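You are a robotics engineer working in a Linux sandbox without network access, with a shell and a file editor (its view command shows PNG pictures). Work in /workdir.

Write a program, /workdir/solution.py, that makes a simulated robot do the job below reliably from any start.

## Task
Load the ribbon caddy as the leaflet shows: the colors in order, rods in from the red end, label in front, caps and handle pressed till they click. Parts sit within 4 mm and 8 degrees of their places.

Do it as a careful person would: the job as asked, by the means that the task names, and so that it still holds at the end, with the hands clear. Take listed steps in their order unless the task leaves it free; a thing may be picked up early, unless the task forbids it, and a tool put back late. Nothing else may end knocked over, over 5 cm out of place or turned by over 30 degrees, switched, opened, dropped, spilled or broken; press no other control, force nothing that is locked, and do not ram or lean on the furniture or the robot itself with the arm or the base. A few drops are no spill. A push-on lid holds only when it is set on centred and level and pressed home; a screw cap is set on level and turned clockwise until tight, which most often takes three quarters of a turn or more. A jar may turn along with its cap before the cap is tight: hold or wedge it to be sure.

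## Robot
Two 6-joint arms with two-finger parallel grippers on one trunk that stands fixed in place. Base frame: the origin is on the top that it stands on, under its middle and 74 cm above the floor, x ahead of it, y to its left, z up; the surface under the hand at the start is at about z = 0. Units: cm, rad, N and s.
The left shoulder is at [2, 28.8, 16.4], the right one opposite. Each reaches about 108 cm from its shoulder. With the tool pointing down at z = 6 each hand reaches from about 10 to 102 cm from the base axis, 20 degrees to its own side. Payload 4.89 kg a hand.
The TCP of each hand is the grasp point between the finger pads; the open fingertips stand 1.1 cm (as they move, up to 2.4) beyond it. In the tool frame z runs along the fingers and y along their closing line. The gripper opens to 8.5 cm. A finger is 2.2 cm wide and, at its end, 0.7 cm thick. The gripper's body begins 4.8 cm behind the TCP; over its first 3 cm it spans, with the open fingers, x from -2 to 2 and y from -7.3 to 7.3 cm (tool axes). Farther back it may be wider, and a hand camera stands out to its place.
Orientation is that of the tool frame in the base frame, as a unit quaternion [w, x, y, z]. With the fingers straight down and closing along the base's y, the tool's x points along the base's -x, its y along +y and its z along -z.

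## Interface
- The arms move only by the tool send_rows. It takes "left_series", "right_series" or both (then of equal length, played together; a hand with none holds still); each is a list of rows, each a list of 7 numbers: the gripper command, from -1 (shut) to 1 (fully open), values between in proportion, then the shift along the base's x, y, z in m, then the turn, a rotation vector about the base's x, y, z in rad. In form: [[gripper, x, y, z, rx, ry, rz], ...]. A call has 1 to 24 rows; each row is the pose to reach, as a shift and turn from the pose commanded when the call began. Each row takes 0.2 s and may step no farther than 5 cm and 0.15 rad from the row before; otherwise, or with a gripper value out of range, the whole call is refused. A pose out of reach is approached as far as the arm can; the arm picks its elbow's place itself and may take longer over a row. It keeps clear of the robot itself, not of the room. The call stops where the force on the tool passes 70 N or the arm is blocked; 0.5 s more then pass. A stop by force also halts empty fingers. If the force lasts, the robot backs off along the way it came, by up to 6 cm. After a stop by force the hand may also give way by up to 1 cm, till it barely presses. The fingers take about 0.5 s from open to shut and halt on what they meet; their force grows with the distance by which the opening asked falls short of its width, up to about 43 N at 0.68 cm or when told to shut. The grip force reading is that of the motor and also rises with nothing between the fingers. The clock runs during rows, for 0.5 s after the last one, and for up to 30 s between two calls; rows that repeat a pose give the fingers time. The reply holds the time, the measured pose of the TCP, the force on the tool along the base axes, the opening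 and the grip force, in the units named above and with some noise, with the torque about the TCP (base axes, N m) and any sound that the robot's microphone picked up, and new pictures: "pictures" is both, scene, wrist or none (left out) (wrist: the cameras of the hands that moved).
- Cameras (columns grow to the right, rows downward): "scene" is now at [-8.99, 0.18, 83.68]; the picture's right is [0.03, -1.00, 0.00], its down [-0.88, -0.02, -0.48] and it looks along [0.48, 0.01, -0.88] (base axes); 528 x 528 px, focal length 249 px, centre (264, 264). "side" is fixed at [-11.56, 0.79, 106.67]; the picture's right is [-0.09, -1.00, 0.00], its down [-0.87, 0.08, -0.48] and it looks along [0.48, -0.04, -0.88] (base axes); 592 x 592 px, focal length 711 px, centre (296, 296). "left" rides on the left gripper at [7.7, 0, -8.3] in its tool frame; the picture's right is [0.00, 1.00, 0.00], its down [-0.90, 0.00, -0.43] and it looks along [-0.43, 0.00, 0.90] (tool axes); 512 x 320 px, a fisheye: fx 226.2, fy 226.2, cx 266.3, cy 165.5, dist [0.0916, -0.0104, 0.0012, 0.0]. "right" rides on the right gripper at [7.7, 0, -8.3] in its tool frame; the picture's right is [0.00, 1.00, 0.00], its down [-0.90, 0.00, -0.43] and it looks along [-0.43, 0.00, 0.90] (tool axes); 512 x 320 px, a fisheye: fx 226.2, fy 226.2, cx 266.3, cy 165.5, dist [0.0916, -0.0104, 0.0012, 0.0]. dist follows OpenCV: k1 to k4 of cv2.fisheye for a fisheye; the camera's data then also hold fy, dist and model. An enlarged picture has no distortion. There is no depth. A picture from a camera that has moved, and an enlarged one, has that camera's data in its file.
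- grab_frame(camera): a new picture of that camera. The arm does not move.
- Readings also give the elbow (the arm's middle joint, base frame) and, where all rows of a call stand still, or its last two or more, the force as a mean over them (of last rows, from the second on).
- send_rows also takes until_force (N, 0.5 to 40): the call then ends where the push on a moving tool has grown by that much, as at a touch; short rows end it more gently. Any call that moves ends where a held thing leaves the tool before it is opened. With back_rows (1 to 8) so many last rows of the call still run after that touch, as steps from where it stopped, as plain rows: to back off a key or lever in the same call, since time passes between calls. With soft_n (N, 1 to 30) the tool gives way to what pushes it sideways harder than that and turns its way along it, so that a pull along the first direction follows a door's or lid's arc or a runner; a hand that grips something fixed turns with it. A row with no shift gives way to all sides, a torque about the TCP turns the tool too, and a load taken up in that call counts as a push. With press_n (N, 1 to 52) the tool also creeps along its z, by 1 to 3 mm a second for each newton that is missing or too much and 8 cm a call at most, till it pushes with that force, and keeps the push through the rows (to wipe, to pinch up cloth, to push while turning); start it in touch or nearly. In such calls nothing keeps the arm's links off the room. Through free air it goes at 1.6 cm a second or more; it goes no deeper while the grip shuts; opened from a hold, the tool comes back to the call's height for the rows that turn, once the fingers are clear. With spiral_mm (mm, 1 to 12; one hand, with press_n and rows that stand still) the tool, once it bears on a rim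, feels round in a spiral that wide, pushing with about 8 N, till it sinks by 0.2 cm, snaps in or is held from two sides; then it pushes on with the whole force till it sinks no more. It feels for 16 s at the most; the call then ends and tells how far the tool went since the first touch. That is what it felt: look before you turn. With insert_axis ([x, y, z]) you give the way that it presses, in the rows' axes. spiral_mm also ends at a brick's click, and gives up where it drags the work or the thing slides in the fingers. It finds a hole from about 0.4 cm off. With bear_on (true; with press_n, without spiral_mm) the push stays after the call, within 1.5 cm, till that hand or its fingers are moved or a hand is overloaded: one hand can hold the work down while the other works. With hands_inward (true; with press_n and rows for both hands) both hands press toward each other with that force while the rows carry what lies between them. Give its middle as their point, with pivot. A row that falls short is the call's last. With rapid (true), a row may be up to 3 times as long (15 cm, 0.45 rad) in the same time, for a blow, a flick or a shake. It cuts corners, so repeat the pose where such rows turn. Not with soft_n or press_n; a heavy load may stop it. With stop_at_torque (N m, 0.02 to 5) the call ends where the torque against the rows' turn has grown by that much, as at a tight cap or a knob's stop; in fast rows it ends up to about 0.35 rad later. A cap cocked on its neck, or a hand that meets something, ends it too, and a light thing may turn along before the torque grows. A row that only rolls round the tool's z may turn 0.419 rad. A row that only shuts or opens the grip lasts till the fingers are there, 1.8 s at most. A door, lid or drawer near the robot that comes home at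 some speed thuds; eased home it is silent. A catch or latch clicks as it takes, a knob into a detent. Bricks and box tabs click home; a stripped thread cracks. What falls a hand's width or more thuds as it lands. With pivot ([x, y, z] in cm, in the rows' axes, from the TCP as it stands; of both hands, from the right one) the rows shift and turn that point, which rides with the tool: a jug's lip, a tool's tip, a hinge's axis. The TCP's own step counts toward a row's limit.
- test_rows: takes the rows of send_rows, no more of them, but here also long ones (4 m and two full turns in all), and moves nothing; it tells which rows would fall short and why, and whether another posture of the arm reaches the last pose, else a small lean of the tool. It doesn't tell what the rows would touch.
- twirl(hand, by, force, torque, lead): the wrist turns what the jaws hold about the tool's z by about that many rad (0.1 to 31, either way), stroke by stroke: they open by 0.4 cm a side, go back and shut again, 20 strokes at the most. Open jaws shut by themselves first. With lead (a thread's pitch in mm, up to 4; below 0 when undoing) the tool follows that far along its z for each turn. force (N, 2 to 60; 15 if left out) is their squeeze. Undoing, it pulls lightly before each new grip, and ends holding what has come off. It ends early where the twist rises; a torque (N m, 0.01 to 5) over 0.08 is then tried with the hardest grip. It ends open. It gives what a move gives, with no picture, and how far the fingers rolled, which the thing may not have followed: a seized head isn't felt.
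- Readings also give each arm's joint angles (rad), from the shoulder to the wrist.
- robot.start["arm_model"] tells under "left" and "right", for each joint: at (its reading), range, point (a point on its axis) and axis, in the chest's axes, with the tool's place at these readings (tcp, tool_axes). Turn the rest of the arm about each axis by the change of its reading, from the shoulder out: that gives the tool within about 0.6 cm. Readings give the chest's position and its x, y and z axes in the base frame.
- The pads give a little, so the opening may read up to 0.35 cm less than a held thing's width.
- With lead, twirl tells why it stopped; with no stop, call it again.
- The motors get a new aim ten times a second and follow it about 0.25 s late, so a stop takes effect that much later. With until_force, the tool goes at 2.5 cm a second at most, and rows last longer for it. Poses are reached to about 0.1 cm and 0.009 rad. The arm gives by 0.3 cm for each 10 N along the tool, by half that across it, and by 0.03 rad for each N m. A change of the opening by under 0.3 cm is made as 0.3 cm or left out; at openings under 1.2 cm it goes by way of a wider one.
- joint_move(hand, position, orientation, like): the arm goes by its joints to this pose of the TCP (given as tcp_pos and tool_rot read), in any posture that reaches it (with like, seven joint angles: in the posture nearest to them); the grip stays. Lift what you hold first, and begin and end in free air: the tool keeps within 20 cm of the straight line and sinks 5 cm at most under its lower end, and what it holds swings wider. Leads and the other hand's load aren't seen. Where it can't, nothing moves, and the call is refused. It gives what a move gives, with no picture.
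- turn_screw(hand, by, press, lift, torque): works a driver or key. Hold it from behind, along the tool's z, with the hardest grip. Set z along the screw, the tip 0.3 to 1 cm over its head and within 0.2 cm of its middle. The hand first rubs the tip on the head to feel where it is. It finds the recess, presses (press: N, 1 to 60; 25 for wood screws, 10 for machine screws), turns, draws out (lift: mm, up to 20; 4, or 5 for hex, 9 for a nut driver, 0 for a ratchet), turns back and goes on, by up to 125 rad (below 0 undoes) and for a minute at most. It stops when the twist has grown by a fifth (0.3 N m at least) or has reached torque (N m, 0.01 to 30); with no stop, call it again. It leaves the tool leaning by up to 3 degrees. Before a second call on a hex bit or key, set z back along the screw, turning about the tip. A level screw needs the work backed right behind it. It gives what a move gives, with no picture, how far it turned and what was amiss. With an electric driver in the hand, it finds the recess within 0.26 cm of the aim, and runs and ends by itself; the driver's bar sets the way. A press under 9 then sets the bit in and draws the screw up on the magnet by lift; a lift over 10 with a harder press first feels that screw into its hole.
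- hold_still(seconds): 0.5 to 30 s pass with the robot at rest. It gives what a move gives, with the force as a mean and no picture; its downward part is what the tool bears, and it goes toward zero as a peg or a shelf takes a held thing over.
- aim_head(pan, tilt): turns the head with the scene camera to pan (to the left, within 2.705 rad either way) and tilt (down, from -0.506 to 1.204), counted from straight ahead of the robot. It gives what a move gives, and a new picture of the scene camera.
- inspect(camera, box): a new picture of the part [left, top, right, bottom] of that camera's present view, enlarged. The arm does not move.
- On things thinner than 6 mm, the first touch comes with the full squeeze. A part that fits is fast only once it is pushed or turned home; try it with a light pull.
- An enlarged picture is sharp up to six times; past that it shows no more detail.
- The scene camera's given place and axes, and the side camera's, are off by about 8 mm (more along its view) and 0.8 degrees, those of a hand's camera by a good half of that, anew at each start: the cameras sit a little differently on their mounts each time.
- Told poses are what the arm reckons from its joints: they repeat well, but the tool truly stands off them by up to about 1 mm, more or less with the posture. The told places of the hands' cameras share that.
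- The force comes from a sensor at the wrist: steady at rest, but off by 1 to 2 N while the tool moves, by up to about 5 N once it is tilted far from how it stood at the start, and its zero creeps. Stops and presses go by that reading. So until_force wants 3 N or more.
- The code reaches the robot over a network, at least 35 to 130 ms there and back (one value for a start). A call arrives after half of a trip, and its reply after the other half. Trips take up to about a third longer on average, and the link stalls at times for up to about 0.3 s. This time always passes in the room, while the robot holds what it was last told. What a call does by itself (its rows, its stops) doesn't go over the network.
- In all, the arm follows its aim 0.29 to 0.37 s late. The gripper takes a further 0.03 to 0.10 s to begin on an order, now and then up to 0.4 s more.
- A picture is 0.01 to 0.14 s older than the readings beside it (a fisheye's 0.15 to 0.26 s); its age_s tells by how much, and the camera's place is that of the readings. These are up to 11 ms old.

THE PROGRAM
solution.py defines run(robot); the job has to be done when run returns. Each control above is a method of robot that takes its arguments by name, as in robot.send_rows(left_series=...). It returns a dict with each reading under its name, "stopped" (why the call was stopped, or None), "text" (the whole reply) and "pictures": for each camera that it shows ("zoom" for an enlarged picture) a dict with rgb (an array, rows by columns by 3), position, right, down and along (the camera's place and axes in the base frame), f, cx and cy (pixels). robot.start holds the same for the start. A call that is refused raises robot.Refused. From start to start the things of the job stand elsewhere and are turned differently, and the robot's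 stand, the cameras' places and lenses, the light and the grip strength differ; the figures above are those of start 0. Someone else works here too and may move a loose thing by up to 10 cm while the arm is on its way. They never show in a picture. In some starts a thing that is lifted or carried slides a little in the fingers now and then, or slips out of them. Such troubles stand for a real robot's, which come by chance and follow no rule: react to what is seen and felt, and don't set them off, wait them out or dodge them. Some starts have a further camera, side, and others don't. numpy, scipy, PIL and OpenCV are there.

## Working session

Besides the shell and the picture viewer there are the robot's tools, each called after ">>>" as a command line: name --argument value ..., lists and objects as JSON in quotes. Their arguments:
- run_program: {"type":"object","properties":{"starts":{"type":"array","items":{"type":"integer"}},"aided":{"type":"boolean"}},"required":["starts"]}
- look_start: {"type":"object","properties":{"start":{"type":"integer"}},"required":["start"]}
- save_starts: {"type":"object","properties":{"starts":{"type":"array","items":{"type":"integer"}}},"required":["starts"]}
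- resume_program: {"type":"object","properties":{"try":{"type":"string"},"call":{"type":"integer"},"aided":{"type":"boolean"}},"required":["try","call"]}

Start 0 reads:
time_s: 0.0
left_tcp_pos: [54.55, 13.18, 35.77]
left_tool_rot: [0.0, -0.001, 1.0, 0.0]
left_wrist_force: [0.0, 0.0, 0.0]
left_moment: [0.0, 0.0, 0.0]
left_opening: 8.52
left_finger_force: 0.0
left_joint angles: [0.297, 0.134, 0.0, 1.4, 1.532, 1.571, 0.297]
left_elbow: [11.2, 39.7, 58.51]
right_tcp_pos: [56.76, -37.72, 35.12]
right_tool_rot: [0.0, -0.001, 1.0, -0.001]
right_wrist_force: [0.0, 0.0, 0.0]
right_moment: [0.0, 0.0, 0.0]
right_opening: 8.52
right_finger_force: 0.1
right_joint angles: [-0.182, -0.002, 0.0, 1.562, 1.56, 1.573, -0.183]
right_elbow: [6.09, -41.31, 58.92]
chest position: [-0.0, -0.0, 16.39]
chest axes: [[1.0, 0.0004, 0.0], [-0.0004, 1.0, 0.0], [0.0, 0.0, 1.0]]
head pan, tilt: [0.026, 1.07]
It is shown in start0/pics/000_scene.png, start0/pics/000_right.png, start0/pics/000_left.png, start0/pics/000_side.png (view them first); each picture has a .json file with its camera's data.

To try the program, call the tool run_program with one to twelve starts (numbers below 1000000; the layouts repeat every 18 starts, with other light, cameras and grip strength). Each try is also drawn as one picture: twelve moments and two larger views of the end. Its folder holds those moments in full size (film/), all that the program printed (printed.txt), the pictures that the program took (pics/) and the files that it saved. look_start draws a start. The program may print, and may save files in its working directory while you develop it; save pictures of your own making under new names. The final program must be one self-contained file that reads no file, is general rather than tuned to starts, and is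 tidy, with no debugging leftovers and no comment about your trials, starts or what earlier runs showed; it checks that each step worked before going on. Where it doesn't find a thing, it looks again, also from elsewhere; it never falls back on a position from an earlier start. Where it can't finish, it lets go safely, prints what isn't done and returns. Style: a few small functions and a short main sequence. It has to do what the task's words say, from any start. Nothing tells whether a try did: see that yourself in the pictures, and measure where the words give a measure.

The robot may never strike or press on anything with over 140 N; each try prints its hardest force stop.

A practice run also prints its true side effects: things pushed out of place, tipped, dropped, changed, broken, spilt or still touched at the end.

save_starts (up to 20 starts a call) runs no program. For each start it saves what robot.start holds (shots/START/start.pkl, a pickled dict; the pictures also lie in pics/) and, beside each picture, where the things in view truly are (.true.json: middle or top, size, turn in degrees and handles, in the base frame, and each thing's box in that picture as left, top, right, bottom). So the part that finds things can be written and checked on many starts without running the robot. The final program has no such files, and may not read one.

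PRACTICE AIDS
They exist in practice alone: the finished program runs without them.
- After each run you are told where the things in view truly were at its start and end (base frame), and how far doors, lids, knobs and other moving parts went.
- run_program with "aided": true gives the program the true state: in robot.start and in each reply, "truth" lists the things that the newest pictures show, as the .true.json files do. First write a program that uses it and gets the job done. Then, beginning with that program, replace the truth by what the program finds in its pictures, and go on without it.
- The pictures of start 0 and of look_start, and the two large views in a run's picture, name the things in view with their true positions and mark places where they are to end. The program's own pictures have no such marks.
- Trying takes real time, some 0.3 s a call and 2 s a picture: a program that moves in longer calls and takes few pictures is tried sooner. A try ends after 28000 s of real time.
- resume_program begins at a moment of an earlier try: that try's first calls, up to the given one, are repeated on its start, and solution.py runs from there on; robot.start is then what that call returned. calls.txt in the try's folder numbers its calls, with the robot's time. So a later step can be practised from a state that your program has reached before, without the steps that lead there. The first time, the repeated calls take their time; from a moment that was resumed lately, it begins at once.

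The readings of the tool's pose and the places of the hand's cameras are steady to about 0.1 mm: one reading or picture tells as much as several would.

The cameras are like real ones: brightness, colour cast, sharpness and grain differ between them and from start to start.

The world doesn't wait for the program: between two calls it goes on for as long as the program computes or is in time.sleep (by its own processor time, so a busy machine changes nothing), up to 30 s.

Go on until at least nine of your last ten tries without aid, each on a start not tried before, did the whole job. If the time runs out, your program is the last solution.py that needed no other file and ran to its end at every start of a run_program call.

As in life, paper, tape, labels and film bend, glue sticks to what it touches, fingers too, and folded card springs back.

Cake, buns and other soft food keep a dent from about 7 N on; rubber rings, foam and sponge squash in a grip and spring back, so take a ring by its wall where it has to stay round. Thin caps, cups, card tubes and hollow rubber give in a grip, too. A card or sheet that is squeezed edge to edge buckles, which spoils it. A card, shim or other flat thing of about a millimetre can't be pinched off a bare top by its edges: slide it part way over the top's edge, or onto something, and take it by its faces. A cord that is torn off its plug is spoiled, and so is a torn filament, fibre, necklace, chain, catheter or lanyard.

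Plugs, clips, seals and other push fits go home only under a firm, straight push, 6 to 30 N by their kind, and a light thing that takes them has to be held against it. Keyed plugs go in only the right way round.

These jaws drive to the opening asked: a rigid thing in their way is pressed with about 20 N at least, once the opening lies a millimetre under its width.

```bash
cd /workdir; ls -laR . | head -60; cat start0/pics/*.json | head -150
```

```text
.:
total 16
drwxr-xr-x  4 agent agent 4096 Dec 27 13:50 .
drwxr-xr-x 22 root  root  4096 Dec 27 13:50 ..
drwxr-xr-x  2 agent agent 4096 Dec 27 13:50 pics
drwxr-xr-x  3 agent agent 4096 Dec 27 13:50 start0

./pics:
total 8
drwxr-xr-x 2 agent agent 4096 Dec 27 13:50 .
drwxr-xr-x 4 agent agent 4096 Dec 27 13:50 ..

./start0:
total 12
drwxr-xr-x 3 agent agent 4096 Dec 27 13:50 .
drwxr-xr-x 4 agent agent 4096 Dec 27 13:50 ..
drwxr-xr-x 2 agent agent 4096 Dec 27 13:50 pics

./start0/pics:
total 1472
drwxr-xr-x 2 agent agent   4096 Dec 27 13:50 .
drwxr-xr-x 3 agent agent   4096 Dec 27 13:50 ..
-rw-r--r-- 1 agent agent    266 Jan  1  1970 000_left.json
-rw-r--r-- 1 agent agent 247188 Jan  1  1970 000_left.png
-rw-r--r-- 1 agent agent    266 Jan  1  1970 000_right.json
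-rw-r--r-- 1 agent agent 226396 Jan  1  1970 000_right.png
-rw-r--r-- 1 agent agent    194 Jan  1  1970 000_scene.json
-rw-r--r-- 1 agent agent 454969 Jan  1  1970 000_scene.png
-rw-r--r-- 1 agent agent    197 Jan  1  1970 000_side.json
-rw-r--r-- 1 agent agent 542754 Jan  1  1970 000_side.png
{"position": [46.83, 13.16, 44.05], "right": [-0.0015, 1.0, -0.0016], "down": [0.9036, 0.0021, 0.4285], "along": [0.4285, -0.0008, -0.9036], "f": 226.2, "cx": 266.3, "cy": 165.5, "fy": 226.2, "dist": [0.0916, -0.0104, 0.0012, 0.0], "model": "fisheye", "age_s": 0.22}{"position": [49.07, -37.74, 43.53], "right": [-0.0015, 1.0, -0.0035], "down": [0.903, 0.0029, 0.4296], "along": [0.4296, -0.0024, -0.903], "f": 226.2, "cx": 266.3, "cy": 165.5, "fy": 226.2, "dist": [0.0916, -0.0104, 0.0012, 0.0], "model": "fisheye", "age_s": 0.195}{"position": [-8.99, 0.18, 83.68], "right": [0.0258, -0.9997, 0.0], "down": [-0.8771, -0.0226, -0.4797], "along": [0.4796, 0.0124, -0.8774], "f": 248.9, "cx": 264.0, "cy": 264.0, "age_s": 0.085}{"position": [-11.56, 0.79, 106.67], "right": [-0.0859, -0.9963, 0.0], "down": [-0.8748, 0.0754, -0.4786], "along": [0.4768, -0.0411, -0.8781], "f": 711.2, "cx": 296.0, "cy": 296.0, "age_s": 0.094}
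```

View /workdir/start0/pics/000_scene.png

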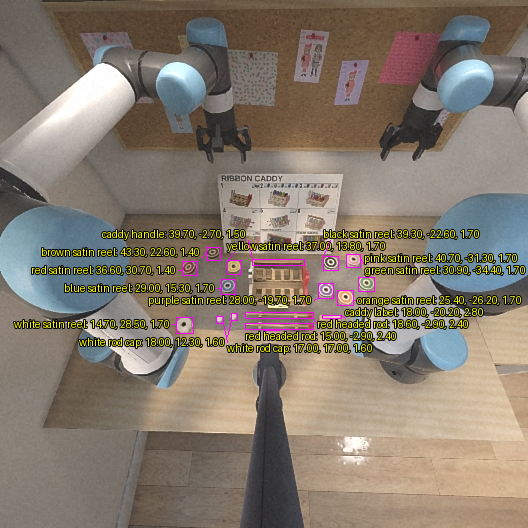

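View /workdir/start0/pics/000_side.png

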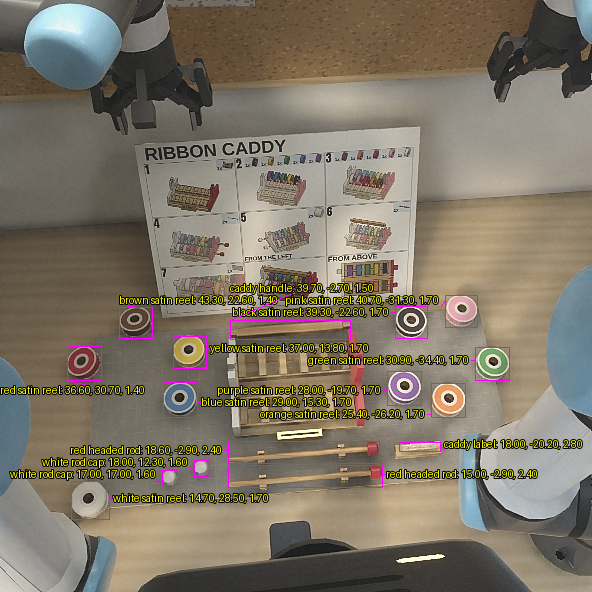

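View /workdir/start0/pics/000_left.png

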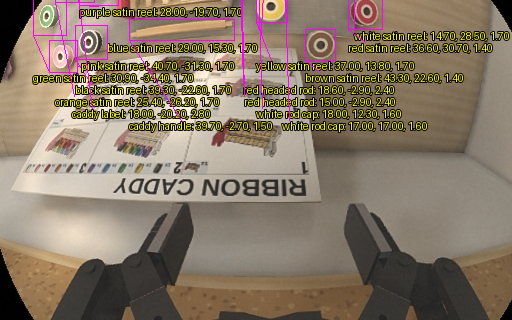

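View /workdir/start0/pics/000_right.png

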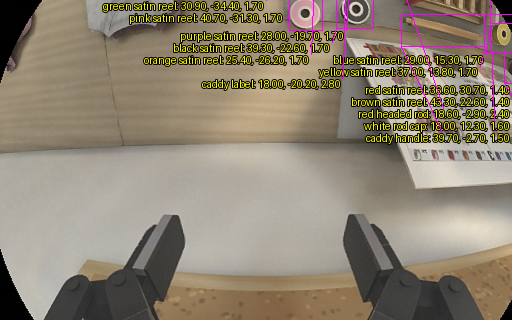

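>>> save_starts --starts '[0,1,2,3,4,5,6,7,8,9,10,11,12,13,14,15,16,17]'

```text
shots/0: start.pkl, pics/000_scene.true.json, pics/000_right.true.json, pics/000_left.true.json, pics/000_side.true.json
shots/1: start.pkl, pics/000_scene.true.json, pics/000_right.true.json, pics/000_left.true.json, pics/000_side.true.json
shots/2: start.pkl, pics/000_scene.true.json, pics/000_right.true.json, pics/000_left.true.json, pics/000_side.true.json
shots/3: start.pkl, pics/000_scene.true.json, pics/000_right.true.json, pics/000_left.true.json, pics/000_side.true.json
shots/4: start.pkl, pics/000_scene.true.json, pics/000_right.true.json, pics/000_left.true.json, pics/000_side.true.json
shots/5: start.pkl, pics/000_scene.true.json, pics/000_right.true.json, pics/000_left.true.json, pics/000_side.true.json
shots/6: start.pkl, pics/000_scene.true.json, pics/000_right.true.json, pics/000_left.true.json, pics/000_side.true.json
shots/7: start.pkl, pics/000_scene.true.json, pics/000_right.true.json, pics/000_left.true.json, pics/000_side.true.json
shots/8: start.pkl, pics/000_scene.true.json, pics/000_right.true.json, pics/000_left.true.json, pics/000_side.true.json
shots/9: start.pkl, pics/000_scene.true.json, pics/000_right.true.json, pics/000_left.true.json, pics/000_side.true.json
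shots/10: start.pkl, pics/000_scene.true.json, pics/000_right.true.json, pics/000_left.true.json, pics/000_side.true.json
shots/11: start.pkl, pics/000_scene.true.json, pics/000_right.true.json, pics/000_left.true.json, pics/000_side.true.json
shots/12: start.pkl, pics/000_scene.true.json, pics/000_right.true.json, pics/000_left.true.json, pics/000_side.true.json
shots/13: start.pkl, pics/000_scene.true.json, pics/000_right.true.json, pics/000_left.true.json, pics/000_side.true.json
shots/14: start.pkl, pics/000_scene.true.json, pics/000_right.true.json, pics/000_left.true.json, pics/000_side.true.json
shots/15: start.pkl, pics/000_scene.true.json, pics/000_right.true.json, pics/000_left.true.json, pics/000_side.true.json
shots/16: start.pkl, pics/000_scene.true.json, pics/000_right.true.json, pics/000_left.true.json, pics/000_side.true.json
shots/17: start.pkl, pics/000_scene.true.json, pics/000_right.true.json, pics/000_left.true.json, pics/000_side.true.json
```

```bash
cd /workdir; nproc; free -g; python3 -c "
import sys,cv2,numpy,scipy;print(sys.version,cv2.__version__,numpy.__version__,scipy.__version__)"; pip list 2>/dev/null
```

```text
2
               total        used        free      shared  buff/cache   available
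Mem:               3           0           3           0           0           3
Swap:              0           0           0
3.13.15 (main, Aug  5 2026, 12:25:43) [GCC 15.3.0] 4.12.0 2.3.5 1.16.1
```

```bash
cd /workdir; ls -R shots/0 shots/1; cat shots/0/pics/000_side.true.json; echo; python3 -c "
import pickle
s=pickle.load(open('shots/0/start.pkl','rb'))
for k,v in s.items():
    if k=='pictures':
        for c,p in v.items(): print(c,{a:(b if a!='rgb' else b.shape) for a,b in p.items()})
    else: print(k,':',v)
"; for i in $(seq 0 17); do ls shots/$i/pics | tr '\n' ' '; echo; done
```

```text
shots/0:
pics
start.pkl

shots/0/pics:
000_left.json
000_left.png
000_left.true.json
000_right.json
000_right.png
000_right.true.json
000_scene.json
000_scene.png
000_scene.true.json
000_side.json
000_side.png
000_side.true.json

shots/1:
pics
start.pkl

shots/1/pics:
000_left.json
000_left.png
000_left.true.json
000_right.json
000_right.png
000_right.true.json
000_scene.json
000_scene.png
000_scene.true.json
000_side.json
000_side.png
000_side.true.json
{"time_s": 0.0, "things": [{"name": "purple satin reel", "centre": [28.0, -19.7, 1.7], "size": [5.0, 5.0, 1.8], "yaw": -90.0, "tilt": 0, "foot_top_z": [0.8, 2.6], "box": [387, 371, 421, 405]}, {"name": "blue satin reel", "centre": [29.0, 15.3, 1.7], "size": [5.0, 5.0, 1.8], "yaw": 73.0, "tilt": 0, "foot_top_z": [0.8, 2.6], "box": [163, 382, 197, 417]}, {"name": "green satin reel", "centre": [30.9, -34.4, 1.7], "size": [5.0, 5.0, 1.8], "yaw": 121.0, "tilt": 0, "foot_top_z": [0.8, 2.6], "box": [475, 347, 509, 380]}, {"name": "yellow satin reel", "centre": [37.0, 13.8, 1.7], "size": [5.0, 5.0, 1.8], "yaw": -90.0, "tilt": 0, "foot_top_z": [0.8, 2.6], "box": [173, 336, 206, 368]}, {"name": "black satin reel", "centre": [39.3, -22.6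, 1.7], "size": [5.0, 5.0, 1.8], "yaw": 45.0, "tilt": 0, "foot_top_z": [0.8, 2.6], "box": [395, 306, 427, 338]}, {"name": "white satin reel", "centre": [14.7, 28.5, 1.7], "size": [5.0, 5.0, 1.8], "yaw": 116.0, "tilt": 0, "foot_top_z": [0.8, 2.6], "box": [71, 481, 109, 519]}, {"name": "pink satin reel", "centre": [40.7, -31.3, 1.7], "size": [5.0, 5.0, 1.8], "yaw": -138.0, "tilt": 0, "foot_top_z": [0.8, 2.6], "box": [445, 295, 477, 327]}, {"name": "red satin reel", "centre": [36.6, 30.7, 1.4], "size": [5.0, 5.0, 1.8], "yaw": -134.0, "tilt": 12, "foot_top_z": [-0.2, 3.1], "box": [67, 346, 101, 380]}, {"name": "orange satin reel", "centre": [25.4, -26.2, 1.7], "size": [5.0, 5.0, 1.8], "yaw": -87.0, "tilt": 0, "foot_top_z": [0.8, 2.6], "box": [431, 383, 465, 417]}, {"name": "brown satin reel", "centre": [43.3, 22.6, 1.4], "size": [5.0, 5.0, 1.8], "yaw": -171.0, "tilt": 11, "foot_top_z": [-0.1, 2.8], "box": [119, 307, 152, 338]}, {"name": "red headed rod", "centre": [18.6, -2.9, 2.4], "size": [2.0, 2.0, 22.4], "yaw": -180.0, "tilt": 90, "foot_top_z": [1.2, 3.6], "box": [228, 441, 379, 463]}, {"name": "red headed rod", "centre": [15.0, -2.9, 2.4], "size": [2.0, 2.0, 22.4], "yaw": -180.0, "tilt": 90, "foot_top_z": [1.2, 3.6], "box": [228, 465, 382, 487]}, {"name": "caddy label", "centre": [18.0, -20.2, 2.8], "size": [5.6, 0.2, 3.4], "yaw": -90.0, "tilt": 0, "foot_top_z": [1.1, 4.5], "box": [399, 442, 440, 451]}, {"name": "white rod cap", "centre": [18.0, 12.3, 1.6], "size": [2.0, 2.0, 1.6], "yaw": -90.0, "tilt": 0, "foot_top_z": [0.8, 2.4], "box": [194, 460, 209, 476]}, {"name": "white rod cap", "centre": [17.0, 17.0, 1.6], "size": [2.0, 2.0, 1.6], "yaw": 149.0, "tilt": 0, "foot_top_z": [0.8, 2.4], "box": [162, 470, 177, 485]}, {"name": "caddy handle", "centre": [39.7, -2.7, 1.5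], "size": [19.7, 1.6, 1.4], "yaw": -90.0, "tilt": 0, "foot_top_z": [0.8, 2.2], "box": [230, 320, 350, 339]}]}
stopped : None
text : time_s: 0.0
left_tcp_pos: [54.55, 13.18, 35.77]
left_tool_rot: [0.0, -0.001, 1.0, 0.0]
left_wrist_force: [0.0, 0.0, 0.0]
left_moment: [0.0, 0.0, 0.0]
left_opening: 8.52
left_finger_force: 0.0
left_joint angles: [0.297, 0.134, 0.0, 1.4, 1.532, 1.571, 0.297]
left_elbow: [11.2, 39.7, 58.51]
right_tcp_pos: [56.76, -37.72, 35.12]
right_tool_rot: [0.0, -0.001, 1.0, -0.001]
right_wrist_force: [0.0, 0.0, 0.0]
right_moment: [0.0, 0.0, 0.0]
right_opening: 8.52
right_finger_force: 0.1
right_joint angles: [-0.182, -0.002, 0.0, 1.562, 1.56, 1.573, -0.183]
right_elbow: [6.09, -41.31, 58.92]
chest position: [-0.0, -0.0, 16.39]
chest axes: [[1.0, 0.0004, 0.0], [-0.0004, 1.0, 0.0], [0.0, 0.0, 1.0]]
head pan, tilt: [0.026, 1.07]
time_s : 0.0
left_tcp_pos : [54.55, 13.18, 35.77]
left_tool_rot : [0.0, -0.001, 1.0, 0.0]
left_wrist_force : [0.0, 0.0, 0.0]
left_moment : [0.0, 0.0, 0.0]
left_opening : 8.52
left_finger_force : 0.0
left_joint angles : [0.297, 0.134, 0.0, 1.4, 1.532, 1.571, 0.297]
left_elbow : [11.2, 39.7, 58.51]
right_tcp_pos : [56.76, -37.72, 35.12]
right_tool_rot : [0.0, -0.001, 1.0, -0.001]
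right_wrist_force : [0.0, 0.0, 0.0]
right_moment : [0.0, 0.0, 0.0]
right_opening : 8.52
right_finger_force : 0.1
right_joint angles : [-0.182, -0.002, 0.0, 1.562, 1.56, 1.573, -0.183]
right_elbow : [6.09, -41.31, 58.92]
chest position : [-0.0, -0.0, 16.39]
chest axes : [[1.0, 0.0004, 0.0], [-0.0004, 1.0, 0.0], [0.0, 0.0, 1.0]]
head pan, tilt : [0.026, 1.07]
scene {'position': array([-8.99,  0.18, 83.68]), 'right': array([ 0.0258, -0.9997,  0.    ]), 'down': array([-0.8771, -0.0226, -0.4797]), 'along': array([ 0.4796,  0.0124, -0.8774]), 'f': 248.9, 'cx': 264.0, 'cy': 264.0, 'age_s': 0.085, 'rgb': (528, 528, 3)}
right {'position': array([ 49.07, -37.74,  43.53]), 'right': array([-0.0015,  1.    , -0.0035]), 'down': array([0.903 , 0.0029, 0.4296]), 'along': array([ 0.4296, -0.0024, -0.903 ]), 'f': 226.2, 'cx': 266.3, 'cy': 165.5, 'fy': 226.2, 'dist': array([ 0.0916, -0.0104,  0.0012,  0.    ]), 'model': 'fisheye', 'age_s': 0.195, 'rgb': (320, 512, 3)}
left {'position': array([46.83, 13.16, 44.05]), 'right': array([-0.0015,  1.    , -0.0016]), 'down': array([0.9036, 0.0021, 0.4285]), 'along': array([ 4.285e-01, -8.000e-04, -9.036e-01]), 'f': 226.2, 'cx': 266.3, 'cy': 165.5, 'fy': 226.2, 'dist': array([ 0.0916, -0.0104,  0.0012,  0.    ]), 'model': 'fisheye', 'age_s': 0.22, 'rgb': (320, 512, 3)}
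side {'position': array([-11.56,   0.79, 106.67]), 'right': array([-0.0859, -0.9963,  0.    ]), 'down': array([-0.8748,  0.0754, -0.4786]), 'along': array([ 0.4768, -0.0411, -0.8781]), 'f': 711.2, 'cx': 296.0, 'cy': 296.0, 'age_s': 0.094, 'rgb': (592, 592, 3)}
arm_model : {'left': {'at': [0.29601, 0.13439, 0.0, 1.39888, 1.53275, 1.57027, 0.29758], 'range': [[-2.96706, 2.96706], [-1.65806, 1.95477], [0.0, 0.0], [0.03491, 2.86234], [-1.15192, 4.76475], [-2.96706, 2.96706], [-3.05433, 3.05433]], 'point': [[6.0, 42.0, 0.0], [1.97, 28.8, 0.0], [1.97, 28.8, 0.0], [11.24, 39.67, 42.12], [48.71, 28.24, 43.59], [45.0, 16.09, 43.59], [54.56, 13.17, 33.59]], 'axis': [[0.0, 0.0, -1.0], [0.2918, 0.9565, 0.0], [0.0, 0.0, 0.0], [0.2918, 0.9565, 0.0], [-0.2918, -0.9565, 0.0], [0.9565, -0.2918, -0.0005], [0.0006, 0.0004, 1.0]], 'slides': [False, False, False, False, False, False, False], 'tcp': [54.55, 13.17, 19.38], 'tool_axes': [[-1.0, -0.0015, 0.0006], [-0.0015, 1.0, -0.0004], [-0.0006, -0.0004, -1.0]]}, 'right': {'at': [-0.18117, -0.0014, 0.0, 1.5619, 1.5612, 1.57272, -0.18291], 'range': [[-2.96706, 2.96706], [-1.65806, 1.95477], [0.0, 0.0], [0.03491, 2.86234], [-1.15192, 4.76475], [-2.96706, 2.96706], [-3.05433, 3.05433]], 'point': [[6.0, -42.0, 0.0], [8.49, -28.43, 0.0], [8.49, -28.43, 0.0], [6.07, -41.3, 42.5], [44.62, -48.37, 42.91], [46.91, -35.87, 42.91], [56.75, -37.7, 32.92]], 'axis': [[0.0, 0.0, 1.0], [0.1802, 0.9836, 0.0], [0.0, 0.0, 0.0], [0.1802, 0.9836, 0.0], [-0.1802, -0.9836, 0.0], [-0.9836, 0.1802, -0.0008], [0.0004, -0.002, -1.0]], 'slides': [False, False, False, False, False, False, False], 'tcp': [56.76, -37.72, 18.71], 'tool_axes': [[-1.0, -0.0016, -0.0004], [-0.0016, 1.0, -0.002], [0.0004, -0.002, -1.0]]}}
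000_left.json 000_left.png 000_left.true.json 000_right.json 000_right.png 000_right.true.json 000_scene.json 000_scene.png 000_scene.true.json 000_side.json 000_side.png 000_side.true.json 
000_left.json 000_left.png 000_left.true.json 000_right.json 000_right.png 000_right.true.json 000_scene.json 000_scene.png 000_scene.true.json 000_side.json 000_side.png 000_side.true.json 
000_left.json 000_left.png 000_left.true.json 000_right.json 000_right.png 000_right.true.json 000_scene.json 000_scene.png 000_scene.true.json 000_side.json 000_side.png 000_side.true.json 
000_left.json 000_left.png 000_left.true.json 000_right.json 000_right.png 000_right.true.json 000_scene.json 000_scene.png 000_scene.true.json 000_side.json 000_side.png 000_side.true.json 
000_left.json 000_left.png 000_left.true.json 000_right.json 000_right.png 000_right.true.json 000_scene.json 000_scene.png 000_scene.true.json 000_side.json 000_side.png 000_side.true.json 
000_left.json 000_left.png 000_left.true.json 000_right.json 000_right.png 000_right.true.json 000_scene.json 000_scene.png 000_scene.true.json 000_side.json 000_side.png 000_side.true.json 
000_left.json 000_left.png 000_left.true.json 000_right.json 000_right.png 000_right.true.json 000_scene.json 000_scene.png 000_scene.true.json 000_side.json 000_side.png 000_side.true.json 
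000_left.json 000_left.png 000_left.true.json 000_right.json 000_right.png 000_right.true.json 000_scene.json 000_scene.png 000_scene.true.json 000_side.json 000_side.png 000_side.true.json 
000_left.json 000_left.png 000_left.true.json 000_right.json 000_right.png 000_right.true.json 000_scene.json 000_scene.png 000_scene.true.json 000_side.json 000_side.png 000_side.true.json 
000_left.json 000_left.png 000_left.true.json 000_right.json 000_right.png 000_right.true.json 000_scene.json 000_scene.png 000_scene.true.json 000_side.json 000_side.png 000_side.true.json 
000_left.json 000_left.png 000_left.true.json 000_right.json 000_right.png 000_right.true.json 000_scene.json 000_scene.png 000_scene.true.json 000_side.json 000_side.png 000_side.true.json 
000_left.json 000_left.png 000_left.true.json 000_right.json 000_right.png 000_right.true.json 000_scene.json 000_scene.png 000_scene.true.json 000_side.json 000_side.png 000_side.true.json 
000_left.json 000_left.png 000_left.true.json 000_right.json 000_right.png 000_right.true.json 000_scene.json 000_scene.png 000_scene.true.json 000_side.json 000_side.png 000_side.true.json 
000_left.json 000_left.png 000_left.true.json 000_right.json 000_right.png 000_right.true.json 000_scene.json 000_scene.png 000_scene.true.json 000_side.json 000_side.png 000_side.true.json 
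000_left.json 000_left.png 000_left.true.json 000_right.json 000_right.png 000_right.true.json 000_scene.json 000_scene.png 000_scene.true.json 000_side.json 000_side.png 000_side.true.json 
000_left.json 000_left.png 000_left.true.json 000_right.json 000_right.png 000_right.true.json 000_scene.json 000_scene.png 000_scene.true.json 000_side.json 000_side.png 000_side.true.json 
000_left.json 000_left.png 000_left.true.json 000_right.json 000_right.png 000_right.true.json 000_scene.json 000_scene.png 000_scene.true.json 000_side.json 000_side.png 000_side.true.json 
000_left.json 000_left.png 000_left.true.json 000_right.json 000_right.png 000_right.true.json 000_scene.json 000_scene.png 000_scene.true.json 000_side.json 000_side.png 000_side.true.json 
```

```bash
cd /workdir; mkdir -p tmp; python3 -c "
import cv2,numpy as np
for k in range(2):
    ims=[cv2.imread(f'shots/{i}/pics/000_side.png') for i in range(9*k,9*k+9)]
    print([i.shape for i in ims])
    ims=[cv2.resize(i,(592,592)) for i in ims]
    cv2.imwrite(f'tmp/side{k}.png',np.vstack([np.hstack(ims[j*3:j*3+3]) for j in range(3)]))
"
```

```text
[(592, 592, 3), (592, 592, 3), (592, 592, 3), (592, 592, 3), (592, 592, 3), (592, 592, 3), (592, 592, 3), (592, 592, 3), (592, 592, 3)]
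[(592, 592, 3), (592, 592, 3), (592, 592, 3), (592, 592, 3), (592, 592, 3), (592, 592, 3), (592, 592, 3), (592, 592, 3), (592, 592, 3)]
```

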